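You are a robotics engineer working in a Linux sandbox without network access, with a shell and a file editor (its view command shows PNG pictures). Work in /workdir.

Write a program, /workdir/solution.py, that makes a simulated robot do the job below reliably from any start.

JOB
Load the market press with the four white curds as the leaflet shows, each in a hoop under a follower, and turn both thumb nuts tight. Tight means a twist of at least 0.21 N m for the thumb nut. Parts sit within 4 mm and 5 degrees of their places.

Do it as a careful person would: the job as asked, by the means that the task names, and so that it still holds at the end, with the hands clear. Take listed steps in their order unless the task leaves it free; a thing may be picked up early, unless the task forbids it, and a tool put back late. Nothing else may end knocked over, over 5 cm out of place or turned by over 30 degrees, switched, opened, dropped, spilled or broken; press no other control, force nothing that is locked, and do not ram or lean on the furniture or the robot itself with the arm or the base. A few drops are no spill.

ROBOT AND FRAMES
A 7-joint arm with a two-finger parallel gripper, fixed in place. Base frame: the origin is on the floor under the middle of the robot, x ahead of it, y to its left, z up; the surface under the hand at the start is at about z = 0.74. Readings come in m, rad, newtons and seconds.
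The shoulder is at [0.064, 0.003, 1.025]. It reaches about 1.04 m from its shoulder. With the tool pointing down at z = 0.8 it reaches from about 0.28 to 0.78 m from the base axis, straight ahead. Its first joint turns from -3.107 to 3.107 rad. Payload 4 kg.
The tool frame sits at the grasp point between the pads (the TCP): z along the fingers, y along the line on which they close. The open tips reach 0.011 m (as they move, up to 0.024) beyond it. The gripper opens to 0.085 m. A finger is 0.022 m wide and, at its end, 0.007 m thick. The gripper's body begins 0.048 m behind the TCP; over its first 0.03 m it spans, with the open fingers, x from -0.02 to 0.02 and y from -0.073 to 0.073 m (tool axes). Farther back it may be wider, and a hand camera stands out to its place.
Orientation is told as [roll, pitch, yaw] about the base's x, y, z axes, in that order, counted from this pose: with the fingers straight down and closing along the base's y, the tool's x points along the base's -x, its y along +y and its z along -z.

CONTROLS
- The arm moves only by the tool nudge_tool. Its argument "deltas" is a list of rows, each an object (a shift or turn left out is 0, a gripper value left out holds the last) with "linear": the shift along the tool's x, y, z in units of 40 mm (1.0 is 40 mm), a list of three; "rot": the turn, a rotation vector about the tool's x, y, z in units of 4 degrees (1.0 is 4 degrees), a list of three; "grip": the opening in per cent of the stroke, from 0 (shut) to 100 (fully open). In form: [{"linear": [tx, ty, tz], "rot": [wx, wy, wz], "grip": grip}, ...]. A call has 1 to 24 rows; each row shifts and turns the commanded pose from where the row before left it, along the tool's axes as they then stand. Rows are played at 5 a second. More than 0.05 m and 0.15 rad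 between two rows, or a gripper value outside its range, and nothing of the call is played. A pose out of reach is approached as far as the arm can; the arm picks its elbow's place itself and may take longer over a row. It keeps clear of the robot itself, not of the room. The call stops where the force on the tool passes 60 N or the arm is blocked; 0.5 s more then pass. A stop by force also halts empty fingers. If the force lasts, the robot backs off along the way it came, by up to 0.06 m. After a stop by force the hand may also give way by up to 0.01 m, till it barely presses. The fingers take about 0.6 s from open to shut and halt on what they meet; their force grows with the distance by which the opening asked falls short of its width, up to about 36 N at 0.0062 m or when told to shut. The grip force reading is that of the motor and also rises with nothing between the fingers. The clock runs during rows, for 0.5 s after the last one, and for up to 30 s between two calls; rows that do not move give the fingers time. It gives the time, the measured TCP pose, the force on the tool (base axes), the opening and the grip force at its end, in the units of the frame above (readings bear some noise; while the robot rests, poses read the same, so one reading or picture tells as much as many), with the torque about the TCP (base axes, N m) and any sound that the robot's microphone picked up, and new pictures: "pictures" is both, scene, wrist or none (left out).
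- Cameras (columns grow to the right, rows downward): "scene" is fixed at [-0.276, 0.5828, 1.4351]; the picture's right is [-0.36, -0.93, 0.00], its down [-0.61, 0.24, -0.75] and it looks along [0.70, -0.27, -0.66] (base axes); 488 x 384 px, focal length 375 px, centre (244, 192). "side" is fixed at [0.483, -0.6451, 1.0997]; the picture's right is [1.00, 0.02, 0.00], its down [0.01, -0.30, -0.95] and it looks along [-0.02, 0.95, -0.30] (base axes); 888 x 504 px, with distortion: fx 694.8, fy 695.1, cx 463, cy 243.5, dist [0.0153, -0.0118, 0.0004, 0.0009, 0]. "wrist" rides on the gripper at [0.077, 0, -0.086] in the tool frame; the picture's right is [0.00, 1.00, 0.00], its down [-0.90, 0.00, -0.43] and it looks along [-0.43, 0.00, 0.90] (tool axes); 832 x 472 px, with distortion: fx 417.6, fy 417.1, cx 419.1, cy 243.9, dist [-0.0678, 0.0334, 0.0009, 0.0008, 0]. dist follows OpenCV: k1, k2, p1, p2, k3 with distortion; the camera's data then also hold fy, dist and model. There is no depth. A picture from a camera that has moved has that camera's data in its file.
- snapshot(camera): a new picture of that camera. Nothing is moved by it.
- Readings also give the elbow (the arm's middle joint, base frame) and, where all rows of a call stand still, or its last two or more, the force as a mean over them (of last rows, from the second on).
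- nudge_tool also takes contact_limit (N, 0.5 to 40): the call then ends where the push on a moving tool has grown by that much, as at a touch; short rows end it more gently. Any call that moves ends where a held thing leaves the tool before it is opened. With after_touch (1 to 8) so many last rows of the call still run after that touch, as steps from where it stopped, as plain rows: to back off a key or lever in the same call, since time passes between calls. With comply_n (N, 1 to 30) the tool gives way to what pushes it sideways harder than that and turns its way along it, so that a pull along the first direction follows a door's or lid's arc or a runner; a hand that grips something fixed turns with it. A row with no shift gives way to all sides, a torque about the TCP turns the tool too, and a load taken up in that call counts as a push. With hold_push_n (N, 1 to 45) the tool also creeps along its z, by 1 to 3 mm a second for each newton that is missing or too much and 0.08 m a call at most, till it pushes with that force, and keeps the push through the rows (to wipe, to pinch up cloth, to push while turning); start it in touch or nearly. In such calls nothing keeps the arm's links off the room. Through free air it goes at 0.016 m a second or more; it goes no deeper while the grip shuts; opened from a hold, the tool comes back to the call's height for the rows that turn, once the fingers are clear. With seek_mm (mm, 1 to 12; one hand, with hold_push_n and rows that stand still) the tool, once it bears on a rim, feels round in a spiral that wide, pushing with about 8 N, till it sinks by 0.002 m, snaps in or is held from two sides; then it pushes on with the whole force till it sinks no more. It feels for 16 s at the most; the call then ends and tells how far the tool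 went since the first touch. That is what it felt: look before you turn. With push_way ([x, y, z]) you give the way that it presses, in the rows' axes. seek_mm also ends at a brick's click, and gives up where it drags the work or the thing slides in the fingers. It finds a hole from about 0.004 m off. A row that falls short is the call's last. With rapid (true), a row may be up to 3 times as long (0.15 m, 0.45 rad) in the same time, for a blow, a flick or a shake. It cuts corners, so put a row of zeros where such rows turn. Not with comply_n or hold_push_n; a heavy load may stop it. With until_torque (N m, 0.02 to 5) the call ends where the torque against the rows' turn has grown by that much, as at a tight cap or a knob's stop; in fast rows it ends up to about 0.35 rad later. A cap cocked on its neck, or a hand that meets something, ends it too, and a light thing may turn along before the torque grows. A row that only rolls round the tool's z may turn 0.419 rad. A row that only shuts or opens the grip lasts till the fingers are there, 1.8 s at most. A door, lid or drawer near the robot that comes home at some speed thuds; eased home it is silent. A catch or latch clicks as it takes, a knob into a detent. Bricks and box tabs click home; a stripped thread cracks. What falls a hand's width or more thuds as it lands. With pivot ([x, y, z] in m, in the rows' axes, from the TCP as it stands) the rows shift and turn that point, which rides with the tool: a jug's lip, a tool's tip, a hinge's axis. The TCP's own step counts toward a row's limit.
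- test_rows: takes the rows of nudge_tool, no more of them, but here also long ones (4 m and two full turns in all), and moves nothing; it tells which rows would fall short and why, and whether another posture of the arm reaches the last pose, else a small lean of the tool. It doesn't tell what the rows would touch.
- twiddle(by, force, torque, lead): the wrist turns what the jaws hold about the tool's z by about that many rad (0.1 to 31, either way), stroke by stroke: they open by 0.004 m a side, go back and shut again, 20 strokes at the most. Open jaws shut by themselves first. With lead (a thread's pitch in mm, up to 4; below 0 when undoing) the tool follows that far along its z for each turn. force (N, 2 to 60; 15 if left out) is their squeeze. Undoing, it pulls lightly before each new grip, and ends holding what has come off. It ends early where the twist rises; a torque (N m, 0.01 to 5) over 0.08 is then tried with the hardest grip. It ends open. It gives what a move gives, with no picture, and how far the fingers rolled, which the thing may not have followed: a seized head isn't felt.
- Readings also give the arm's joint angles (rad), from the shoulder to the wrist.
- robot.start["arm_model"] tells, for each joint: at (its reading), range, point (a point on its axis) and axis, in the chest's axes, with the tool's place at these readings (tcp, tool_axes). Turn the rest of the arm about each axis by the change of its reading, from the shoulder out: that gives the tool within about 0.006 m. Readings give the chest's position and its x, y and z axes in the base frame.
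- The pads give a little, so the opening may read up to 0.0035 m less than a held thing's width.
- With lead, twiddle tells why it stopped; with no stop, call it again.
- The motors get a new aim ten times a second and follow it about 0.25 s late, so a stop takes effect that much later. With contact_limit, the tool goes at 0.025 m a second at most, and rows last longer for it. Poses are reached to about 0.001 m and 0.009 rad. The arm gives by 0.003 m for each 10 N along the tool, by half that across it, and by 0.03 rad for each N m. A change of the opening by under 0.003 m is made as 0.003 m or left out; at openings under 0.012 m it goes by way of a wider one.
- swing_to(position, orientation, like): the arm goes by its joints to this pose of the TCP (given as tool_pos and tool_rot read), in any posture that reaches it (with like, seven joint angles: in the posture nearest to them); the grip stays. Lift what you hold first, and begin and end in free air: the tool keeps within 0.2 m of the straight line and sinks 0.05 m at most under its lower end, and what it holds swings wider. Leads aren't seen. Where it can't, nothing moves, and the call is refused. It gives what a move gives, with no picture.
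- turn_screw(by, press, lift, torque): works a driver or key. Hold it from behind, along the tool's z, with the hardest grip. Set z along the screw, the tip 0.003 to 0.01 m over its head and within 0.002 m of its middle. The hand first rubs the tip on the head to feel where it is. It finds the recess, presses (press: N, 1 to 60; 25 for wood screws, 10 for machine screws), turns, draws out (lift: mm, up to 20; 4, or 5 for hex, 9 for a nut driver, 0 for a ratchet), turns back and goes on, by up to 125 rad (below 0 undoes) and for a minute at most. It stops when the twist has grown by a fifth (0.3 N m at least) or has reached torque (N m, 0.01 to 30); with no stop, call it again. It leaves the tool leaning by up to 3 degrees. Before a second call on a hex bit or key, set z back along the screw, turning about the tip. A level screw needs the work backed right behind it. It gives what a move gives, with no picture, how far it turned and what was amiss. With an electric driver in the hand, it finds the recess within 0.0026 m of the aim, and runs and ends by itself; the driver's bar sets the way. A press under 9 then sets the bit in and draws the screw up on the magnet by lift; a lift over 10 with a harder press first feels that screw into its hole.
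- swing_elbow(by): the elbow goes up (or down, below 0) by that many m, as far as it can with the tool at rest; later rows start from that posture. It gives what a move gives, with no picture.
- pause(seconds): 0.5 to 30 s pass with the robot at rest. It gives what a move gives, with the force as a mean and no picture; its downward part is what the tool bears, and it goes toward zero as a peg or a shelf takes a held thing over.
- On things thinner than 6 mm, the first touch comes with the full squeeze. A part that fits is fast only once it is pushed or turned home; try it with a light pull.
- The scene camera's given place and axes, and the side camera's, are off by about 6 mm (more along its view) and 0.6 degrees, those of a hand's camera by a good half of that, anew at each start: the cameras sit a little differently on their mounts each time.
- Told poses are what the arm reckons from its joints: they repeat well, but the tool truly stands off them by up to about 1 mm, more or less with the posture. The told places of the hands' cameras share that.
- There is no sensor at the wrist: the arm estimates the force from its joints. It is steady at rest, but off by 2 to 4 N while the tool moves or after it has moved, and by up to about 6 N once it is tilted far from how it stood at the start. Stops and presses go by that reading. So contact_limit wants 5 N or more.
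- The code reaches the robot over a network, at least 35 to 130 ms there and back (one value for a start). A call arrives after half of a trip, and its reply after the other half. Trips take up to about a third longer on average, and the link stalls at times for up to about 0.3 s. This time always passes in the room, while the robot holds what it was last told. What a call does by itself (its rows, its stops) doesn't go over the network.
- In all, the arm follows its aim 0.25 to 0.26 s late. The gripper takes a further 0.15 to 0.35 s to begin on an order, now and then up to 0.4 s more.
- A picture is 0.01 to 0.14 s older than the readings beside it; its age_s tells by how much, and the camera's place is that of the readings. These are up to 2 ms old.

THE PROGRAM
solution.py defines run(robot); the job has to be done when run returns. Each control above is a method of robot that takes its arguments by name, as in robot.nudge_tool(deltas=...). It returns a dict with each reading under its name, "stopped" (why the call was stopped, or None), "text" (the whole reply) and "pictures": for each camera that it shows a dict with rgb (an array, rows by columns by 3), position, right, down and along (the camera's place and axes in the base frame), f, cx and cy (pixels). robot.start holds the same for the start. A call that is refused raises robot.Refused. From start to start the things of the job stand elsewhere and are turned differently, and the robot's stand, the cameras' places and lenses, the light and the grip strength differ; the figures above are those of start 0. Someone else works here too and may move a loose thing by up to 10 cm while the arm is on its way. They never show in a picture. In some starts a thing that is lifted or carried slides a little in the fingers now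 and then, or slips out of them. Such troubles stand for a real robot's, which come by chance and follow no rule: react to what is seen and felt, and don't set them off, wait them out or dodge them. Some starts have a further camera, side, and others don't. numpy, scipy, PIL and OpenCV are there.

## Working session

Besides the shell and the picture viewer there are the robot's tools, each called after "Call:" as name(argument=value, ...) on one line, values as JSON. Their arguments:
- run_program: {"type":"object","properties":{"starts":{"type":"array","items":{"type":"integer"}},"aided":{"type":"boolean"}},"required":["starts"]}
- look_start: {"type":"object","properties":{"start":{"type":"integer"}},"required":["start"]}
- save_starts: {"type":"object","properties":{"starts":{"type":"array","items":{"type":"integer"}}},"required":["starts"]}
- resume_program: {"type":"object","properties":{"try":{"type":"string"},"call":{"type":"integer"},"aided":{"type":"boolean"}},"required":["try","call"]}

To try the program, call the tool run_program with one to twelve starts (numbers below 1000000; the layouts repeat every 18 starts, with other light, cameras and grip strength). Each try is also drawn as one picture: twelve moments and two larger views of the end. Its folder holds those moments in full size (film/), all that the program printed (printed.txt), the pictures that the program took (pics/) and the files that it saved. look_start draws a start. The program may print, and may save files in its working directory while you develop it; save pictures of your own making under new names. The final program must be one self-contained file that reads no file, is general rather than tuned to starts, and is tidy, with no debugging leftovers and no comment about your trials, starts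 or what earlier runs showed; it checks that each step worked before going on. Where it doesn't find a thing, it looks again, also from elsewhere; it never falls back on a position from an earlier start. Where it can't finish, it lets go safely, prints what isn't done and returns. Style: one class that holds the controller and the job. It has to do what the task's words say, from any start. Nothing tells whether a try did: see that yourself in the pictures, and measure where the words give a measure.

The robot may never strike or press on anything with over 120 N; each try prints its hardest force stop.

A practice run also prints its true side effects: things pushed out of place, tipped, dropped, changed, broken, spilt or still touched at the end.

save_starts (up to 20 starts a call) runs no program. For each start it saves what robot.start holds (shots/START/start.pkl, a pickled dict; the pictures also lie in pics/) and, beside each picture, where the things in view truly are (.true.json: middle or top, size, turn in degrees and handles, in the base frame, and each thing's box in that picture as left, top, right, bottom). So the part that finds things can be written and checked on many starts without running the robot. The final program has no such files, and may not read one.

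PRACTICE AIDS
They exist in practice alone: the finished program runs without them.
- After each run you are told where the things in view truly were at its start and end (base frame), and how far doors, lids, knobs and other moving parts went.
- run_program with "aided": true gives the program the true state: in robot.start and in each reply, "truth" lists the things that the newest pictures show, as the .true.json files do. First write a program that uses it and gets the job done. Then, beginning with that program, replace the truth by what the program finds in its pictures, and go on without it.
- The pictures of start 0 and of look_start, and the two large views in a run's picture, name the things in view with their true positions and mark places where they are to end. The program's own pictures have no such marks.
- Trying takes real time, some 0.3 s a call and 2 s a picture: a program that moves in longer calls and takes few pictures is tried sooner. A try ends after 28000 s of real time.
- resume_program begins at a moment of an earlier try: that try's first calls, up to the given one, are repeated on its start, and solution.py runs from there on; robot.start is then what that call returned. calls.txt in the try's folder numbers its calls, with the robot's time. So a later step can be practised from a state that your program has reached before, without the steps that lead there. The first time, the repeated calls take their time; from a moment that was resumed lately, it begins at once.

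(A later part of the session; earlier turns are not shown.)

Call:
run_program(starts=[22,28,31,33,52,35,36,37,38,24,30,43], aided=false)

```text
start 22: the program ran to its end; ended at 1570 s after 1150 calls; force stops 0; side effects: none; picture: runs/023_start22/film.png
truly, at the start (base frame, m): press stand middle [0.419, 0.441, 0.85], turned -117.0 degrees; drain plank middle [0.749, 0.313, 0.76], turned 50.0 degrees; cheese hoop middle [0.25, 0.811, 0.777], turned 171.0 degrees; white curd middle [0.458, 0.169, 0.766], turned 9.0 degrees; wooden follower middle [0.341, 0.641, 0.765], turned -53.0 degrees; cheese hoop middle [0.159, 0.759, 0.777], turned -143.0 degrees; white curd middle [0.502, 0.256, 0.769], turned -157.0 degrees; wooden follower middle [0.273, 0.589, 0.765], turned -53.0 degrees; drain plank middle [0.639, 0.109, 0.76], turned 172.0 degrees; cheese hoop middle [0.288, 0.711, 0.777], turned -53.0 degrees; white curd middle [0.576, 0.325, 0.769], turned -50.0 degrees; wooden follower middle [0.217, 0.512, 0.765], turned 173.0 degrees; cheese hoop middle [0.217, 0.644, 0.777], turned -50.0 degrees; white curd middle [0.629, 0.378, 0.769], turned 103.0 degrees; wooden follower middle [0.151, 0.607, 0.765], turned -53.0 degrees; pressing bar middle [0.094, 0.563, 0.76], turned -53.0 degrees
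truly, at the end (base frame, m): press stand middle [0.418, 0.441, 0.85], turned -117.0 degrees; drain plank middle [0.419, 0.442, 0.847], turned 63.0 degrees; cheese hoop middle [0.439, 0.479, 0.878], turned 154.0 degrees; white curd middle [0.439, 0.479, 0.875], turned 107.0 degrees; wooden follower middle [0.439, 0.48, 0.909], turned -69.0 degrees; cheese hoop middle [0.401, 0.404, 0.878], turned 80.0 degrees; white curd middle [0.399, 0.403, 0.788], turned -164.0 degrees; wooden follower middle [0.399, 0.404, 0.822], turned -100.0 degrees; drain plank middle [0.418, 0.441, 0.759], turned -117.0 degrees; cheese hoop middle [0.437, 0.477, 0.79], turned 49.0 degrees; white curd middle [0.401, 0.403, 0.876], turned -27.0 degrees; wooden follower middle [0.402, 0.405, 0.909], turned 156.0 degrees; cheese hoop middle [0.399, 0.404, 0.79], turned -36.0 degrees; white curd middle [0.436, 0.476, 0.788], turned 96.0 degrees; wooden follower middle [0.438, 0.476, 0.822], turned -112.0 degrees; pressing bar middle [0.419, 0.441, 0.934], turned -116.0 degrees
Trying again: the thumb nut caught on its way down.
Trying again: the thumb nut caught on its way down.
The press is loaded and both thumb nuts are tight.

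start 28: the program ran to its end; ended at 1524 s after 1073 calls; force stops 0; side effects: none; picture: runs/023_start28/film.png
truly, at the start (base frame, m): press stand middle [0.44, 0.402, 0.85], turned -139.0 degrees; drain plank middle [0.654, 0.147, 0.76], turned 47.0 degrees; cheese hoop middle [0.21, 0.791, 0.772], turned 9.0 degrees; white curd middle [0.502, 0.09, 0.769], turned 170.0 degrees; wooden follower middle [0.359, 0.586, 0.765], turned -46.0 degrees; cheese hoop middle [0.145, 0.669, 0.777], turned -46.0 degrees; white curd middle [0.557, 0.184, 0.769], turned -43.0 degrees; wooden follower middle [0.267, 0.542, 0.765], turned -46.0 degrees; drain plank middle [0.692, 0.007, 0.759], turned 72.0 degrees; cheese hoop middle [0.298, 0.683, 0.777], turned 163.0 degrees; white curd middle [0.61, 0.241, 0.769], turned -43.0 degrees; wooden follower middle [0.23, 0.462, 0.765], turned -86.0 degrees; cheese hoop middle [0.206, 0.606, 0.777], turned -46.0 degrees; white curd middle [0.639, 0.311, 0.769], turned 88.0 degrees; wooden follower middle [0.144, 0.546, 0.765], turned -46.0 degrees; pressing bar middle [0.108, 0.481, 0.76], turned 137.0 degrees
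truly, at the end (base frame, m): press stand middle [0.441, 0.402, 0.85], turned -139.0 degrees; drain plank middle [0.44, 0.4, 0.847], turned 40.0 degrees; cheese hoop middle [0.472, 0.429, 0.878], turned -19.0 degrees; white curd middle [0.41, 0.377, 0.788], turned 162.0 degrees; wooden follower middle [0.471, 0.429, 0.909], turned -56.0 degrees; cheese hoop middle [0.473, 0.429, 0.79], turned -16.0 degrees; white curd middle [0.473, 0.428, 0.788], turned 20.0 degrees; wooden follower middle [0.409, 0.376, 0.822], turned -117.0 degrees; drain plank middle [0.441, 0.403, 0.759], turned 41.0 degrees; cheese hoop middle [0.408, 0.374, 0.878], turned -117.0 degrees; white curd middle [0.474, 0.429, 0.875], turned -13.0 degrees; wooden follower middle [0.472, 0.429, 0.822], turned -77.0 degrees; cheese hoop middle [0.409, 0.376, 0.79], turned -135.0 degrees; white curd middle [0.409, 0.375, 0.876], turned 106.0 degrees; wooden follower middle [0.409, 0.375, 0.909], turned -94.0 degrees; pressing bar middle [0.439, 0.403, 0.934], turned 41.0 degrees
The press is loaded and both thumb nuts are tight.

start 31: the program ran to its end; ended at 1536 s after 1033 calls; force stops 0; side effects: none; picture: runs/023_start31/film.png
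truly, at the start (base frame, m): press stand middle [0.439, 0.391, 0.85], turned 158.0 degrees; drain plank middle [0.613, 0.108, 0.76], turned 45.0 degrees; cheese hoop middle [0.149, 0.702, 0.777], turned -44.0 degrees; white curd middle [0.418, 0.134, 0.765], turned -30.0 degrees; wooden follower middle [0.283, 0.599, 0.765], turned -153.0 degrees; cheese hoop middle [0.09, 0.64, 0.777], turned -44.0 degrees; white curd middle [0.528, 0.139, 0.769], turned 86.0 degrees; wooden follower middle [0.226, 0.546, 0.765], turned 45.0 degrees; drain plank middle [0.675, 0.047, 0.76], turned 45.0 degrees; cheese hoop middle [0.213, 0.642, 0.777], turned -44.0 degrees; white curd middle [0.728, 0.228, 0.765], turned -177.0 degrees; wooden follower middle [0.144, 0.459, 0.765], turned 129.0 degrees; cheese hoop middle [0.153, 0.579, 0.777], turned -44.0 degrees; white curd middle [0.648, 0.302, 0.766], turned -169.0 degrees; wooden follower middle [0.094, 0.517, 0.765], turned -44.0 degrees; pressing bar middle [0.044, 0.465, 0.76], turned -44.0 degrees
truly, at the end (base frame, m): press stand middle [0.439, 0.391, 0.85], turned 158.0 degrees; drain plank middle [0.44, 0.391, 0.847], turned -22.0 degrees; cheese hoop middle [0.4, 0.407, 0.878], turned -20.0 degrees; white curd middle [0.399, 0.405, 0.788], turned 36.0 degrees; wooden follower middle [0.478, 0.377, 0.91], turned 175.0 degrees; cheese hoop middle [0.478, 0.377, 0.79], turned -25.0 degrees; white curd middle [0.477, 0.376, 0.788], turned 83.0 degrees; wooden follower middle [0.401, 0.407, 0.822], turned -8.0 degrees; drain plank middle [0.438, 0.392, 0.759], turned -22.0 degrees; cheese hoop middle [0.479, 0.376, 0.878], turned -118.0 degrees; white curd middle [0.398, 0.407, 0.876], turned -102.0 degrees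; wooden follower middle [0.478, 0.376, 0.822], turned 66.0 degrees; cheese hoop middle [0.4, 0.407, 0.79], turned -115.0 degrees; white curd middle [0.477, 0.377, 0.876], turned -169.0 degrees; wooden follower middle [0.4, 0.407, 0.91], turned -96.0 degrees; pressing bar middle [0.438, 0.391, 0.935], turned 157.0 degrees
The press is loaded and both thumb nuts are tight.

start 33: the program ran to its end; ended at 1546 s after 1008 calls; force stops 0; side effects: none; picture: runs/023_start33/film.png
truly, at the start (base frame, m): press stand middle [0.413, 0.289, 0.85], turned 150.0 degrees; drain plank middle [0.684, 0.108, 0.76], turned 45.0 degrees; cheese hoop middle [0.257, 0.705, 0.777], turned -54.0 degrees; white curd middle [0.488, 0.072, 0.765], turned 55.0 degrees; wooden follower middle [0.367, 0.563, 0.765], turned -46.0 degrees; cheese hoop middle [0.183, 0.63, 0.777], turned -46.0 degrees; white curd middle [0.602, 0.158, 0.769], turned 36.0 degrees; wooden follower middle [0.324, 0.494, 0.765], turned -107.0 degrees; drain plank middle [0.795, 0.089, 0.76], turned 50.0 degrees; cheese hoop middle [0.32, 0.636, 0.777], turned 5.0 degrees; white curd middle [0.652, 0.215, 0.769], turned 39.0 degrees; wooden follower middle [0.237, 0.454, 0.765], turned -25.0 degrees; cheese hoop middle [0.244, 0.567, 0.777], turned -46.0 degrees; white curd middle [0.684, 0.323, 0.766], turned -20.0 degrees; wooden follower middle [0.182, 0.507, 0.765], turned -46.0 degrees; pressing bar middle [0.13, 0.457, 0.76], turned -46.0 degrees
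truly, at the end (base frame, m): press stand middle [0.413, 0.289, 0.85], turned 150.0 degrees; drain plank middle [0.414, 0.289, 0.759], turned -30.0 degrees; cheese hoop middle [0.376, 0.308, 0.878], turned -25.0 degrees; white curd middle [0.448, 0.267, 0.876], turned 39.0 degrees; wooden follower middle [0.376, 0.308, 0.91], turned -74.0 degrees; cheese hoop middle [0.45, 0.268, 0.79], turned -16.0 degrees; white curd middle [0.378, 0.31, 0.788], turned 25.0 degrees; wooden follower middle [0.45, 0.269, 0.822], turned -157.0 degrees; drain plank middle [0.413, 0.287, 0.847], turned -29.0 degrees; cheese hoop middle [0.449, 0.267, 0.878], turned -66.0 degrees; white curd middle [0.448, 0.269, 0.788], turned 28.0 degrees; wooden follower middle [0.45, 0.267, 0.91], turned -64.0 degrees; cheese hoop middle [0.378, 0.31, 0.79], turned -96.0 degrees; white curd middle [0.376, 0.308, 0.876], turned -113.0 degrees; wooden follower middle [0.378, 0.311, 0.822], turned -127.0 degrees; pressing bar middle [0.413, 0.288, 0.935], turned 151.0 degrees
Trying again: the fingers did not shut on the plank.
Trying again: the fingers did not shut on the plank.
Trying again: the fingers did not shut on the plank.
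Trying again: the thumb nut is not between the fingers.
Trying again: the thumb nut is not between the fingers.
Trying again: the thumb nut is not between the fingers.
Trying again: the thumb nut is not between the fingers.
Trying again: the thumb nut is not between the fingers.
Trying again: the thumb nut is not between the fingers.
Trying again: the thumb nut is not between the fingers.
Trying again: the thumb nut is not between the fingers.
Trying again: the thumb nut is not between the fingers.
Stopped: the thumb nut is not between the fingers. Not done: put in a thumb nut, tighten the thumb nuts.

start 52: the program ran to its end; ended at 1536 s after 1080 calls; force stops 0; side effects: none; picture: runs/023_start52/film.png
truly, at the start (base frame, m): press stand middle [0.367, -0.066, 0.85], turned 113.0 degrees; drain plank middle [0.392, -0.412, 0.76], turned 175.0 degrees; cheese hoop middle [0.546, 0.382, 0.772], turned 151.0 degrees; white curd middle [0.223, -0.279, 0.763], turned -96.0 degrees; wooden follower middle [0.547, 0.12, 0.765], turned 123.0 degrees; cheese hoop middle [0.424, 0.325, 0.777], turned -87.0 degrees; white curd middle [0.359, -0.271, 0.769], turned 152.0 degrees; wooden follower middle [0.434, 0.147, 0.765], turned -90.0 degrees; drain plank middle [0.41, -0.494, 0.76], turned 0.0 degrees; cheese hoop middle [0.547, 0.243, 0.777], turned -120.0 degrees; white curd middle [0.449, -0.31, 0.769], turned -90.0 degrees; wooden follower middle [0.348, 0.147, 0.765], turned -90.0 degrees; cheese hoop middle [0.434, 0.235, 0.777], turned -90.0 degrees; white curd middle [0.572, -0.282, 0.766], turned 128.0 degrees; wooden follower middle [0.348, 0.235, 0.765], turned -90.0 degrees; pressing bar middle [0.276, 0.235, 0.76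], turned -90.0 degrees
truly, at the end (base frame, m): press stand middle [0.367, -0.066, 0.85], turned 113.0 degrees; drain plank middle [0.368, -0.066, 0.847], turned 113.0 degrees; cheese hoop middle [0.352, -0.027, 0.878], turned 48.0 degrees; white curd middle [0.351, -0.026, 0.876], turned -91.0 degrees; wooden follower middle [0.385, -0.103, 0.822], turned 77.0 degrees; cheese hoop middle [0.384, -0.103, 0.79], turned -52.0 degrees; white curd middle [0.383, -0.103, 0.788], turned 163.0 degrees; wooden follower middle [0.386, -0.106, 0.91], turned -127.0 degrees; drain plank middle [0.367, -0.065, 0.759], turned 113.0 degrees; cheese hoop middle [0.351, -0.027, 0.79], turned -159.0 degrees; white curd middle [0.35, -0.027, 0.788], turned -38.0 degrees; wooden follower middle [0.352, -0.027, 0.909], turned -128.0 degrees; cheese hoop middle [0.385, -0.105, 0.878], turned -157.0 degrees; white curd middle [0.385, -0.105, 0.876], turned 143.0 degrees; wooden follower middle [0.351, -0.027, 0.822], turned -156.0 degrees; pressing bar middle [0.366, -0.066, 0.934], turned 113.0 degrees
Trying again: the hand met something on its way to the plank.
The press is loaded and both thumb nuts are tight.

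start 35: the program ran to its end; ended at 1534 s after 1093 calls; force stops 0; side effects: qp curd2 broken; picture: runs/023_start35/film.png
truly, at the start (base frame, m): press stand middle [0.468, 0.406, 0.85], turned -92.0 degrees; drain plank middle [0.689, 0.191, 0.76], turned 45.0 degrees; cheese hoop middle [0.256, 0.822, 0.777], turned -84.0 degrees; white curd middle [0.587, 0.251, 0.769], turned 43.0 degrees; wooden follower middle [0.366, 0.662, 0.765], turned -54.0 degrees; cheese hoop middle [0.191, 0.736, 0.777], turned -42.0 degrees; white curd middle [0.568, 0.082, 0.765], turned -126.0 degrees; wooden follower middle [0.321, 0.617, 0.765], turned -42.0 degrees; drain plank middle [0.777, 0.12, 0.76], turned -119.0 degrees; cheese hoop middle [0.314, 0.74, 0.777], turned -42.0 degrees; white curd middle [0.649, 0.287, 0.769], turned -45.0 degrees; wooden follower middle [0.263, 0.554, 0.765], turned -42.0 degrees; cheese hoop middle [0.256, 0.677, 0.777], turned -42.0 degrees; white curd middle [0.51, 0.174, 0.769], turned 88.0 degrees; wooden follower middle [0.198, 0.613, 0.765], turned -42.0 degrees; pressing bar middle [0.149, 0.56, 0.76], turned -42.0 degrees
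truly, at the end (base frame, m): press stand middle [0.468, 0.406, 0.85], turned -92.0 degrees; drain plank middle [0.469, 0.407, 0.759], turned 88.0 degrees; cheese hoop middle [0.469, 0.449, 0.878], turned -117.0 degrees; white curd middle [0.467, 0.365, 0.876], turned 60.0 degrees; wooden follower middle [0.469, 0.449, 0.91], turned -66.0 degrees; cheese hoop middle [0.47, 0.448, 0.79], turned -24.0 degrees; white curd middle [0.468, 0.45, 0.876], turned -122.0 degrees; wooden follower middle [0.47, 0.448, 0.822], turned -64.0 degrees; drain plank middle [0.468, 0.406, 0.847], turned -92.0 degrees; cheese hoop middle [0.466, 0.365, 0.878], turned -144.0 degrees; white curd middle [0.468, 0.451, 0.788], turned -31.0 degrees; wooden follower middle [0.468, 0.364, 0.822], turned -64.0 degrees; cheese hoop middle [0.468, 0.365, 0.79], turned 177.0 degrees; white curd middle [0.468, 0.365, 0.788], turned 124.0 degrees; wooden follower middle [0.467, 0.365, 0.909], turned -91.0 degrees; pressing bar middle [0.469, 0.407, 0.934], turned -92.0 degrees
Trying again: the curd slipped in the fingers.
Trying again: the curd slipped in the fingers.
Trying again: the curd slipped in the fingers.
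The press is loaded and both thumb nuts are tight.

start 36: the program ran to its end; ended at 1542 s after 1085 calls; force stops 0; side effects: qp curd2 broken; picture: runs/023_start36/film.png
truly, at the start (base frame, m): press stand middle [0.432, 0.246, 0.85], turned 142.0 degrees; drain plank middle [0.684, 0.037, 0.76], turned 45.0 degrees; cheese hoop middle [0.245, 0.637, 0.777], turned -50.0 degrees; white curd middle [0.546, -0.007, 0.769], turned -132.0 degrees; wooden follower middle [0.37, 0.47, 0.765], turned 17.0 degrees; cheese hoop middle [0.169, 0.567, 0.777], turned -47.0 degrees; white curd middle [0.52, 0.055, 0.769], turned 143.0 degrees; wooden follower middle [0.289, 0.439, 0.765], turned -47.0 degrees; drain plank middle [0.745, -0.024, 0.76], turned 45.0 degrees; cheese hoop middle [0.347, 0.583, 0.774], turned 95.0 degrees; white curd middle [0.628, 0.098, 0.769], turned -101.0 degrees; wooden follower middle [0.242, 0.369, 0.765], turned -132.0 degrees; cheese hoop middle [0.214, 0.501, 0.777], turned -120.0 degrees; white curd middle [0.645, 0.217, 0.765], turned -20.0 degrees; wooden follower middle [0.166, 0.444, 0.765], turned -47.0 degrees; pressing bar middle [0.113, 0.395, 0.76], turned -47.0 degrees
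truly, at the end (base frame, m): press stand middle [0.432, 0.246, 0.85], turned 142.0 degrees; drain plank middle [0.432, 0.245, 0.847], turned -38.0 degrees; cheese hoop middle [0.465, 0.22, 0.878], turned -122.0 degrees; white curd middle [0.401, 0.272, 0.788], turned -110.0 degrees; wooden follower middle [0.466, 0.221, 0.822], turned -42.0 degrees; cheese hoop middle [0.466, 0.22, 0.79], turned -24.0 degrees; white curd middle [0.465, 0.22, 0.876], turned 156.0 degrees; wooden follower middle [0.4, 0.273, 0.822], turned 0.0 degrees; drain plank middle [0.433, 0.246, 0.759], turned -38.0 degrees; cheese hoop middle [0.398, 0.271, 0.878], turned 134.0 degrees; white curd middle [0.465, 0.22, 0.788], turned -111.0 degrees; wooden follower middle [0.466, 0.22, 0.91], turned -169.0 degrees; cheese hoop middle [0.4, 0.272, 0.79], turned -178.0 degrees; white curd middle [0.399, 0.271, 0.876], turned 54.0 degrees; wooden follower middle [0.399, 0.271, 0.91], turned -105.0 degrees; pressing bar middle [0.433, 0.246, 0.935], turned 142.0 degrees
Trying again: the curd slipped in the fingers.
Trying again: the thumb nut caught on its way down.
Trying again: the thumb nut had to be set down for a new hold.
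The press is loaded and both thumb nuts are tight.

start 37: the program ran to its end; ended at 1584 s after 1100 calls; force stops 0; side effects: none; picture: runs/023_start37/film.png
truly, at the start (base frame, m): press stand middle [0.43, 0.305, 0.85], turned -130.0 degrees; drain plank middle [0.67, 0.041, 0.76], turned 37.0 degrees; cheese hoop middle [0.22, 0.674, 0.773], turned -82.0 degrees; white curd middle [0.617, -0.082, 0.769], turned 36.0 degrees; wooden follower middle [0.396, 0.539, 0.765], turned 89.0 degrees; cheese hoop middle [0.191, 0.549, 0.777], turned -38.0 degrees; white curd middle [0.58, 0.095, 0.769], turned -53.0 degrees; wooden follower middle [0.329, 0.44, 0.765], turned -38.0 degrees; drain plank middle [0.789, 0.026, 0.76], turned -138.0 degrees; cheese hoop middle [0.335, 0.589, 0.777], turned -132.0 degrees; white curd middle [0.642, 0.142, 0.769], turned -53.0 degrees; wooden follower middle [0.281, 0.356, 0.765], turned 65.0 degrees; cheese hoop middle [0.088, 0.513, 0.773], turned -144.0 degrees; white curd middle [0.508, 0.073, 0.769], turned 146.0 degrees; wooden follower middle [0.206, 0.427, 0.765], turned -38.0 degrees; pressing bar middle [0.161, 0.371, 0.76], turned -38.0 degrees
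truly, at the end (base frame, m): press stand middle [0.431, 0.305, 0.85], turned -130.0 degrees; drain plank middle [0.432, 0.306, 0.759], turned 49.0 degrees; cheese hoop middle [0.457, 0.337, 0.878], turned -108.0 degrees; white curd middle [0.457, 0.337, 0.876], turned 86.0 degrees; wooden follower middle [0.457, 0.338, 0.91], turned 69.0 degrees; cheese hoop middle [0.404, 0.274, 0.79], turned -101.0 degrees; white curd middle [0.404, 0.274, 0.788], turned -52.0 degrees; wooden follower middle [0.46, 0.337, 0.822], turned -90.0 degrees; drain plank middle [0.431, 0.305, 0.847], turned -131.0 degrees; cheese hoop middle [0.46, 0.337, 0.79], turned 57.0 degrees; white curd middle [0.461, 0.337, 0.788], turned 26.0 degrees; wooden follower middle [0.404, 0.274, 0.91], turned 60.0 degrees; cheese hoop middle [0.404, 0.273, 0.878], turned 96.0 degrees; white curd middle [0.405, 0.274, 0.876], turned -165.0 degrees; wooden follower middle [0.404, 0.273, 0.822], turned -98.0 degrees; pressing bar middle [0.429, 0.306, 0.935], turned -130.0 degrees
Trying again: the plank is not where it was.
The press is loaded and both thumb nuts are tight.

start 38: the program ran to its end; ended at 1584 s after 1144 calls; force stops 0; side effects: qp curd1 broken; picture: runs/023_start38/film.png
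truly, at the start (base frame, m): press stand middle [0.493, -0.011, 0.85], turned -26.0 degrees; drain plank middle [0.443, -0.339, 0.76], turned 1.0 degrees; cheese hoop middle [0.581, 0.386, 0.777], turned 117.0 degrees; white curd middle [0.324, -0.245, 0.769], turned -89.0 degrees; wooden follower middle [0.607, 0.165, 0.762], turned -83.0 degrees; cheese hoop middle [0.488, 0.354, 0.777], turned -96.0 degrees; white curd middle [0.402, -0.243, 0.769], turned -89.0 degrees; wooden follower middle [0.525, 0.167, 0.765], turned -79.0 degrees; drain plank middle [0.446, -0.426, 0.76], turned 1.0 degrees; cheese hoop middle [0.565, 0.258, 0.777], turned -96.0 degrees; white curd middle [0.474, -0.265, 0.769], turned -49.0 degrees; wooden follower middle [0.386, 0.187, 0.765], turned -96.0 degrees; cheese hoop middle [0.48, 0.267, 0.777], turned -96.0 degrees; white curd middle [0.587, -0.22, 0.769], turned -33.0 degrees; wooden follower middle [0.378, 0.262, 0.765], turned 100.0 degrees; pressing bar middle [0.322, 0.282, 0.76], turned -96.0 degrees
truly, at the end (base frame, m): press stand middle [0.492, -0.011, 0.85], turned -26.0 degrees; drain plank middle [0.492, -0.011, 0.759], turned -27.0 degrees; cheese hoop middle [0.531, -0.029, 0.878], turned 81.0 degrees; white curd middle [0.53, -0.029, 0.876], turned -59.0 degrees; wooden follower middle [0.457, 0.008, 0.909], turned -69.0 degrees; cheese hoop middle [0.529, -0.03, 0.79], turned -31.0 degrees; white curd middle [0.459, 0.006, 0.788], turned -121.0 degrees; wooden follower middle [0.53, -0.029, 0.822], turned -87.0 degrees; drain plank middle [0.493, -0.011, 0.847], turned -27.0 degrees; cheese hoop middle [0.458, 0.005, 0.793], turned -168.0 degrees; white curd middle [0.528, -0.03, 0.788], turned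 -4.0 degrees; wooden follower middle [0.46, 0.002, 0.822], turned 147.0 degrees; cheese hoop middle [0.456, 0.008, 0.878], turned -120.0 degrees; white curd middle [0.455, 0.009, 0.875], turned -7.0 degrees; wooden follower middle [0.532, -0.028, 0.909], turned 73.0 degrees; pressing bar middle [0.494, -0.01, 0.934], turned 154.0 degrees
Trying again: the curd slipped in the fingers.
Trying again: the thumb nut had to be set down for a new hold.
Trying again: a curd lies outside the press.
The press is loaded and both thumb nuts are tight.

start 24: the program ran to its end; ended at 1565 s after 1088 calls; force stops 0; side effects: none; picture: runs/023_start24/film.png
truly, at the start (base frame, m): press stand middle [0.414, 0.394, 0.85], turned -50.0 degrees; drain plank middle [0.648, 0.159, 0.76], turned 41.0 degrees; cheese hoop middle [0.227, 0.758, 0.777], turned -74.0 degrees; white curd middle [0.454, 0.16, 0.769], turned -92.0 degrees; wooden follower middle [0.384, 0.612, 0.765], turned 122.0 degrees; cheese hoop middle [0.147, 0.669, 0.777], turned -44.0 degrees; white curd middle [0.548, 0.184, 0.769], turned 13.0 degrees; wooden follower middle [0.262, 0.524, 0.765], turned 51.0 degrees; drain plank middle [0.705, 0.093, 0.76], turned 41.0 degrees; cheese hoop middle [0.285, 0.647, 0.777], turned -40.0 degrees; white curd middle [0.614, 0.258, 0.769], turned -49.0 degrees; wooden follower middle [0.214, 0.484, 0.765], turned -44.0 degrees; cheese hoop middle [0.21, 0.607, 0.777], turned -44.0 degrees; white curd middle [0.645, 0.357, 0.767], turned -20.0 degrees; wooden follower middle [0.151, 0.546, 0.765], turned -44.0 degrees; pressing bar middle [0.101, 0.494, 0.76], turned -44.0 degrees
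truly, at the end (base frame, m): press stand middle [0.413, 0.395, 0.85], turned -50.0 degrees; drain plank middle [0.414, 0.395, 0.846], turned 130.0 degrees; cheese hoop middle [0.386, 0.427, 0.877], turned -83.0 degrees; white curd middle [0.388, 0.426, 0.788], turned -120.0 degrees; wooden follower middle [0.387, 0.427, 0.909], turned 131.0 degrees; cheese hoop middle [0.387, 0.427, 0.79], turned 154.0 degrees; white curd middle [0.442, 0.364, 0.788], turned 80.0 degrees; wooden follower middle [0.441, 0.365, 0.822], turned 72.0 degrees; drain plank middle [0.413, 0.396, 0.759], turned 130.0 degrees; cheese hoop middle [0.44, 0.364, 0.878], turned -29.0 degrees; white curd middle [0.44, 0.363, 0.875], turned -9.0 degrees; wooden follower middle [0.387, 0.426, 0.822], turned -123.0 degrees; cheese hoop middle [0.441, 0.364, 0.79], turned -36.0 degrees; white curd middle [0.384, 0.427, 0.875], turned -61.0 degrees; wooden follower middle [0.441, 0.364, 0.909], turned -64.0 degrees; pressing bar middle [0.415, 0.396, 0.934], turned -50.0 degrees
The press is loaded and both thumb nuts are tight.

start 30: the program ran to its end; ended at 1548 s after 968 calls; force stops 0; side effects: qp curd0 broken; qp curd0 is still touched; picture: runs/023_start30/film.png
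truly, at the start (base frame, m): press stand middle [0.526, -0.137, 0.85], turned 61.0 degrees; drain plank middle [0.452, -0.462, 0.76], turned -3.0 degrees; cheese hoop middle [0.562, 0.265, 0.777], turned -91.0 degrees; white curd middle [0.354, -0.319, 0.769], turned -82.0 degrees; wooden follower middle [0.528, 0.09, 0.765], turned -91.0 degrees; cheese hoop middle [0.476, 0.267, 0.777], turned -91.0 degrees; white curd middle [0.388, -0.388, 0.769], turned 169.0 degrees; wooden follower middle [0.455, 0.099, 0.765], turned -122.0 degrees; drain plank middle [0.496, -0.539, 0.76], turned -3.0 degrees; cheese hoop middle [0.59, 0.174, 0.777], turned 128.0 degrees; white curd middle [0.502, -0.353, 0.769], turned 156.0 degrees; wooden follower middle [0.387, 0.092, 0.765], turned -91.0 degrees; cheese hoop middle [0.474, 0.179, 0.777], turned -91.0 degrees; white curd middle [0.574, -0.371, 0.769], turned -93.0 degrees; wooden follower middle [0.388, 0.18, 0.765], turned -91.0 degrees; pressing bar middle [0.316, 0.181, 0.76], turned -91.0 degrees
truly, at the end (base frame, m): press stand middle [0.526, -0.137, 0.85], turned 61.0 degrees; drain plank middle [0.526, -0.137, 0.847], turned 61.0 degrees; cheese hoop middle [0.507, -0.173, 0.79], turned -112.0 degrees; white curd middle [0.547, -0.099, 1.015], turned 7.0 degrees; wooden follower middle [0.546, -0.101, 0.822], turned -69.0 degrees; cheese hoop middle [0.547, -0.101, 0.79], turned 161.0 degrees; white curd middle [0.508, -0.173, 0.788], turned 136.0 degrees; wooden follower middle [0.455, 0.099, 0.765], turned -122.0 degrees; drain plank middle [0.526, -0.137, 0.759], turned 61.0 degrees; cheese hoop middle [0.506, -0.174, 0.878], turned 127.0 degrees; white curd middle [0.547, -0.101, 0.788], turned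 -146.0 degrees; wooden follower middle [0.387, 0.092, 0.765], turned -91.0 degrees; cheese hoop middle [0.546, -0.1, 0.878], turned -87.0 degrees; white curd middle [0.506, -0.174, 0.876], turned -57.0 degrees; wooden follower middle [0.508, -0.174, 0.822], turned -101.0 degrees; pressing bar middle [0.316, 0.181, 0.76], turned -91.0 degrees
Trying again: the fingers did not shut on the curd.
Trying again: the curd slipped in the fingers.
Trying again: the curd slipped out of the fingers.
Trying again: no curd was found.
Trying again: no curd was found.
Trying again: no curd was found.
Trying again: no curd was found.
Trying again: no curd was found.
Trying again: no curd was found.
Trying again: the curd slipped in the fingers.
Stopped: the curd slipped out of the fingers. Not done: put in a curd, put in a follower, put in a follower, put in a bar, put in a thumb nut, put in a thumb nut, tighten the thumb nuts.

start 43: the program ran to its end; ended at 1657 s after 1110 calls; force stops 0; side effects: none; picture: runs/023_start43/film.png
truly, at the start (base frame, m): press stand middle [0.376, 0.331, 0.85], turned 4.0 degrees; drain plank middle [0.615, 0.129, 0.76], turned 35.0 degrees; cheese hoop middle [0.159, 0.733, 0.777], turned -146.0 degrees; white curd middle [0.463, 0.032, 0.766], turned 84.0 degrees; wooden follower middle [0.349, 0.576, 0.765], turned 103.0 degrees; cheese hoop middle [-0.032, 0.562, 0.772], turned 54.0 degrees; white curd middle [0.476, 0.152, 0.769], turned -159.0 degrees; wooden follower middle [0.258, 0.521, 0.765], turned 162.0 degrees; drain plank middle [0.675, 0.047, 0.76], turned 45.0 degrees; cheese hoop middle [0.245, 0.645, 0.777], turned -44.0 degrees; white curd middle [0.572, 0.204, 0.769], turned -45.0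 degrees; wooden follower middle [0.189, 0.476, 0.765], turned -21.0 degrees; cheese hoop middle [0.186, 0.583, 0.777], turned -44.0 degrees; white curd middle [0.594, 0.288, 0.769], turned -30.0 degrees; wooden follower middle [0.126, 0.521, 0.765], turned -44.0 degrees; pressing bar middle [0.096, 0.455, 0.76], turned 137.0 degrees
truly, at the end (base frame, m): press stand middle [0.376, 0.331, 0.85], turned 4.0 degrees; drain plank middle [0.376, 0.331, 0.847], turned 4.0 degrees; cheese hoop middle [0.418, 0.335, 0.878], turned 174.0 degrees; white curd middle [0.333, 0.329, 0.876], turned 90.0 degrees; wooden follower middle [0.417, 0.336, 0.822], turned 87.0 degrees; cheese hoop middle [0.334, 0.329, 0.878], turned -63.0 degrees; white curd middle [0.417, 0.335, 0.788], turned -133.0 degrees; wooden follower middle [0.333, 0.33, 0.822], turned -123.0 degrees; drain plank middle [0.376, 0.332, 0.759], turned 4.0 degrees; cheese hoop middle [0.417, 0.335, 0.79], turned 80.0 degrees; white curd middle [0.418, 0.335, 0.876], turned -22.0 degrees; wooden follower middle [0.419, 0.335, 0.91], turned -53.0 degrees; cheese hoop middle [0.334, 0.329, 0.79], turned -77.0 degrees; white curd middle [0.333, 0.328, 0.788], turned -7.0 degrees; wooden follower middle [0.335, 0.328, 0.909], turned -79.0 degrees; pressing bar middle [0.377, 0.33, 0.934], turned 5.0 degrees
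Trying again: the curd slipped in the fingers.
Trying again: the curd is not where it was.
The press is loaded and both thumb nuts are tight.
```

```bash
cd /workdir; cat > cl.py <<'E'
import sys,glob,re
for d in sorted(glob.glob(f'runs/{sys.argv[1]}*')):
    L=open(d+'/log.txt').read().splitlines(); on=False; out=''; rate=[]
    for l in L:
        w=l.split()
        if '] grip' in l and w[3]=='0.044' and float(w[5])>5 and not rate: rate=[float(w[5])]
        if '] pic' in l: n=w[3]
        if '==== step' in l:
            if out: print(' ',out)
            on=int(w[4]) in (3,4,10,11); out=''
            if on: out='s'+w[4]+':'
        if not on: continue
        if '] grasp' in l: out+=' G'
        if '] grip' in l and float(w[3])<0.05: out+=' %.1f/%.1f'%(float(w[4])*1000,float(w[5]))
        if '] settled' in l: out+=' S%.1f/%.1f p%s'%(float(w[3])*1000,float(w[4]),n)
        if '] in hand' in l: out+=' h%.1f/%.1f'%(float(w[-2])*1000,float(w[-1]))
        if 'halt' in l and 'left' in l: out+=' LEFT%.1f'%(float(w[-1])*1000)
    print('^^',d[5:],'plank force',rate)
E
python3 cl.py 023 | cut -c1-260
```

```text
  s3: G 47.3/0.1 44.4/0.4 42.0/1.6 S42.0/1.1 p50 h42.0/1.8 h42.0/1.5 h42.0/1.7 h42.0/1.0 h42.0/2.0
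  s4: G 47.5/0.0 44.9/0.8 41.5/1.8 S41.5/2.2 p63 h41.5/2.3 h41.5/1.4 h41.5/1.5 h41.5/1.2 h41.5/1.5
  s10: G 47.5/0.0 44.9/0.3 42.4/1.5 S42.4/1.0 p151 h42.0/1.3 h42.0/0.9 h42.0/1.2 h42.0/1.1 h42.0/1.5
  s11: G 47.3/0.2 44.4/1.1 42.0/1.8 S42.0/2.0 p164 h42.0/1.5 h42.0/1.4 h42.0/1.4 h42.0/1.1 h42.0/1.5
^^ 023_start22 plank force [30.5]
  s3: G 46.6/0.1 46.6/0.0 42.5/1.1 S42.5/1.2 p50 h42.5/1.3 h42.5/0.9 h42.5/0.9 h42.5/1.3 h42.5/1.1
  s4: G 47.4/0.2 44.4/0.8 42.5/2.2 S42.5/1.6 p63 h42.2/1.4 h42.2/1.4 h42.2/1.3 h42.2/1.6 h42.2/1.6
  s10: G 47.4/0.0 44.4/0.8 42.2/1.3 S42.2/2.0 p149 h42.2/1.2 h42.2/1.4 h42.2/1.5 h42.2/1.2 h42.2/1.2
  s11: G 46.6/0.0 46.6/0.2 42.5/1.9 S42.5/1.2 p162 h42.5/0.8 h42.5/1.6 h42.5/1.3 h42.5/1.5 h42.5/1.3
^^ 023_start24 plank force [30.3]
  s3: G 47.2/0.1 44.6/1.1 41.9/2.0 S41.9/1.8 p50 h41.9/1.0 h41.9/1.4 h41.9/1.3 h41.9/1.5 h41.9/1.4
  s4: G 46.9/0.0 46.9/0.0 42.2/1.7 S42.2/1.6 p63 h42.2/1.2 h42.2/2.0 h42.2/0.8 h42.2/1.0 h42.2/1.3
  s10: G 47.5/0.1 44.9/0.6 41.6/2.2 S41.6/2.0 p149 h41.6/1.0 h41.6/1.5 h41.6/1.6 h41.6/1.3 h41.6/1.2
  s11: G 47.2/0.0 44.9/0.5 42.2/2.1 S42.2/1.2 p162 h42.2/1.0 h42.2/1.2 h42.2/1.2 h42.2/1.5 h42.2/0.7
^^ 023_start28 plank force [27.9]
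  s3: G 47.6/0.0 44.9/1.1 41.2/2.2 S41.2/2.1 p50 h41.2/1.9 h41.2/1.5 h41.2/2.1 h41.2/2.2 h41.2/1.6
  s4: G 47.2/0.0 44.5/0.8 41.2/2.0 S41.2/2.1 p63 h40.8/2.6 h41.2/1.7 h40.8/1.9 h40.8/1.7 h40.8/2.4
  s10: G 47.2/0.0 44.9/0.4 42.8/0.1 S42.8/0.3 p141 40.4/0.1 S36.8/2.5 p141 G 47.6/0.2 44.9/0.5 40.8/2.5 S40.8/2.6 p145 h40.8/2.9 h40.8/3.2 h40.8/2.0 h40.8/2.4 h40.4/1.9
^^ 023_start30 plank force [39.5]
  s3: G 47.2/0.0 44.3/0.6 42.5/1.4 S42.5/1.5 p50 h42.5/1.4 h42.5/0.8 h42.5/1.5 h42.5/1.9 h42.5/1.2
  s4: G 47.2/0.0 44.3/1.0 42.1/2.4 S42.1/2.1 p63 h42.1/2.0 h42.1/1.4 h42.1/1.2 h42.1/0.6 h42.1/1.7
  s10: G 47.5/0.0 44.6/0.2 41.8/2.3 S41.8/2.4 p149 h41.8/1.8 h41.8/1.8 h41.8/1.7 h41.8/1.5 h41.8/1.9
  s11: G 47.5/0.0 44.6/0.4 41.8/1.9 S41.8/1.7 p162 h41.8/1.7 h41.8/1.4 h41.8/1.6 h41.8/1.1 h41.8/1.6
^^ 023_start31 plank force [25.7]
  s3: G 47.1/0.1 45.0/0.9 42.5/2.1 S42.5/1.6 p50 h42.5/1.2 h42.5/1.7 h42.5/1.2 h42.5/1.0 h42.5/1.4
  s4: G 47.1/0.0 44.3/1.1 41.8/2.0 S41.8/1.6 p63 h41.8/1.7 h41.8/2.0 h41.8/1.3 h41.8/1.8 h41.8/1.3
  s10: G 47.1/0.1 45.0/0.1 42.5/1.1 S42.5/1.5 p162 h42.5/1.2 h41.8/1.3 h41.8/1.4 h41.8/1.9 h41.8/1.4 h41.8/1.2
  s11: G 47.1/0.1 44.3/0.8 41.8/1.2 S41.8/0.9 p176 h41.8/1.5 h41.8/1.3 h41.8/1.2 h41.8/1.2 h41.8/1.7
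^^ 023_start33 plank force [27.7]
  s3: G 46.7/0.0 44.5/0.7 42.9/1.7 S42.9/0.6 p50 36.0/13.3 S39.2/2.5 p50 h39.2/2.0 h39.2/2.4 h39.2/1.9 LEFT39.2 h39.2/2.3 h39.2/2.4 h39.2/2.2 h39.2/2.7 h39.2/2.0
  s4: G 47.2/0.0 44.5/0.3 49.9/2.8 S42.4/0.4 p67 48.3/0.2 S39.7/1.2 p67 LEFT39.7 h39.7/0.9 h39.7/0.8 h39.7/1.1 h39.7/1.5 h39.7/1.2
  s10: G 47.7/0.0 45.1/0.7 37.1/8.9 S42.9/1.5 p145 LEFT42.9 h42.9/1.0 h42.9/1.3 h42.9/1.0 h42.9/1.2 h42.9/1.1
  s11: G 47.7/0.0 44.8/0.5 42.9/0.6 S42.9/1.3 p158 h42.4/0.6 h42.4/1.4 h42.4/0.8 h42.4/1.3 h42.4/0.8 h42.4/0.8
^^ 023_start35 plank force [21.5]
  s3: G 47.5/0.1 44.9/0.4 43.7/2.3 S42.0/0.4 p50 35.2/14.8 S39.6/1.1 p50 LEFT39.6 h39.6/0.3 h39.6/1.0 h39.6/0.9 h39.6/0.9 h39.6/0.4
  s4: G 47.5/0.0 44.9/0.3 42.8/2.0 S42.4/1.3 p63 h42.4/1.6 h42.4/0.9 h42.4/1.9 h42.4/0.8 h42.4/0.7
  s10: G 47.3/0.0 44.9/0.4 42.8/1.1 S42.4/1.4 p141 h42.4/1.1 h42.4/0.8 h42.4/0.8 h42.4/1.2 h42.4/1.2
  s11: G 47.3/0.1 44.9/0.8 41.5/2.0 S41.5/2.0 p154 h41.5/1.7 h41.5/2.2 h41.5/1.5 h41.5/0.9 h41.5/1.8
^^ 023_start36 plank force [26.1]
  s3: G 47.3/0.0 44.5/0.4 41.5/1.5 S42.2/2.1 p55 h41.5/1.9 h41.5/1.8 h41.5/1.4 h41.5/1.9 h41.5/1.6
  s4: G 47.6/0.0 44.9/0.4 41.1/2.4 S41.5/2.6 p68 h41.1/1.8 h41.1/2.5 h41.1/2.0 h41.1/1.8 h41.1/1.3
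  s10: G 47.3/0.0 44.5/0.5 42.2/1.8 S42.2/2.0 p154 h42.2/1.4 h42.2/1.4 h42.2/1.9 h42.2/1.3 h42.2/1.6
  s11: G 47.6/0.0 44.9/0.6 42.8/0.1 S43.2/0.1 p167 38.1/3.9 S38.1/3.0 p167 h38.1/3.4 h38.1/3.4 h38.1/3.0 h38.1/3.0 h38.1/3.4
^^ 023_start37 plank force [40.6]
  s3: G 47.2/0.0 44.5/0.5 42.8/0.8 S42.8/1.2 p50 h42.8/0.9 h42.8/1.0 h42.8/0.8 h42.8/0.8 h42.8/1.2
  s4: G 47.5/0.0 45.2/0.3 42.5/0.9 S41.9/0.3 p63 34.7/12.6 S40.0/1.3 p63 LEFT39.6 h39.6/0.6 h39.6/0.6 h39.6/0.6 h39.6/1.0 h39.6/0.7
  s10: G 47.2/0.1 44.5/0.6 43.6/1.5 S42.5/1.2 p141 h42.5/1.0 h42.5/1.0 h42.5/1.1 h42.5/0.9 h42.5/0.9
  s11: G 47.2/0.0 44.8/0.6 41.6/1.9 S41.6/1.3 p154 h41.6/1.1 h41.6/2.0 h41.6/1.7 h41.6/1.6 h41.6/2.1
^^ 023_start38 plank force [23.4]
  s3: G 47.2/0.0 44.5/0.7 41.9/1.3 S41.9/1.6 p50 h41.9/1.4 h41.9/1.2 h41.9/1.5 h41.9/1.4 h41.9/1.6
  s4: G 46.8/0.0 46.8/0.0 42.5/1.5 S42.5/1.6 p63 h42.5/1.5 LEFT42.5 h42.5/0.9 h42.5/1.5 h42.5/1.5 h42.5/1.0 h42.5/1.0
  s10: G G 46.8/0.0 44.5/0.5 41.9/1.8 S41.6/1.8 p153 h41.6/1.3 h41.6/1.0 h41.6/2.0 h41.6/1.3 h41.6/1.6
  s11: G 47.5/0.1 44.8/0.0 42.5/1.7 S42.5/1.7 p166 h42.5/1.7 h42.5/1.6 h42.5/1.2 h42.5/1.0 h42.5/1.3
^^ 023_start43 plank force [31.6]
  s3: G 47.5/0.1 45.2/0.4 38.8/0.0 S42.6/0.8 p53 h42.6/0.6 h42.6/0.7 h42.6/1.4 h42.6/1.2 h42.6/0.8
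  s4: G 47.5/0.1 44.8/0.7 48.6/2.8 S42.2/1.2 p66 h42.2/1.3 h42.2/1.0 h42.2/0.7 h42.2/0.9 h42.2/1.2
  s10: G 46.7/0.0 46.7/0.1 42.6/2.2 S42.6/1.7 p144 h42.6/0.9 h42.6/1.4 h42.6/1.5 h42.6/0.9 h42.6/1.4
  s11: G 47.1/0.1 44.8/0.9 42.2/1.9 S42.2/1.3 p157 h42.2/1.0 h42.2/1.7 h42.2/1.3 h42.2/1.0 h42.2/0.9
^^ 023_start52 plank force [31.8]
```

```bash
cd /workdir && ls && wc -l src/*
```

```text
base.py
build.py
build_keep.py
cal0.py
chk.py
cl.py
crop.py
dev.py
e_curd.py
e_grip.py
e_mix.py
e_nut.py
e_nut2.py
e_nut3.py
e_rep.py
ed.py
gather.py
lg.py
lv.py
meas.py
mem.log
pics
runs
sh2.py
shots
show.py
solution.py
src
src_bak_0700
src_bak_0850
start0
t_a.py
t_ang.py
t_ba.py
t_ba2.py
t_bare.py
t_c2.py
t_cal.py
t_cr.py
t_cu.py
t_cu2.py
t_dent.py
t_dz.py
t_dz2.py
t_fit.py
t_fl.py
t_fs.py
t_gd.py
t_gd2.py
t_geom.py
t_id.py
t_ih.py
t_job.py
t_nut.py
t_pl.py
t_plan.py
t_re.py
t_scan.py
t_st.py
t_st2.py
t_st3.py
t_sy.py
t_tr.py
t_v.py
truth.py
tv.py
v
vis.py
   23 src/00_head.py
  127 src/10_geom.py
  171 src/20_view.py
  173 src/30_shapes.py
  319 src/40_fit.py
  162 src/50_plan.py
  622 src/60_job.py
 1597 total
```

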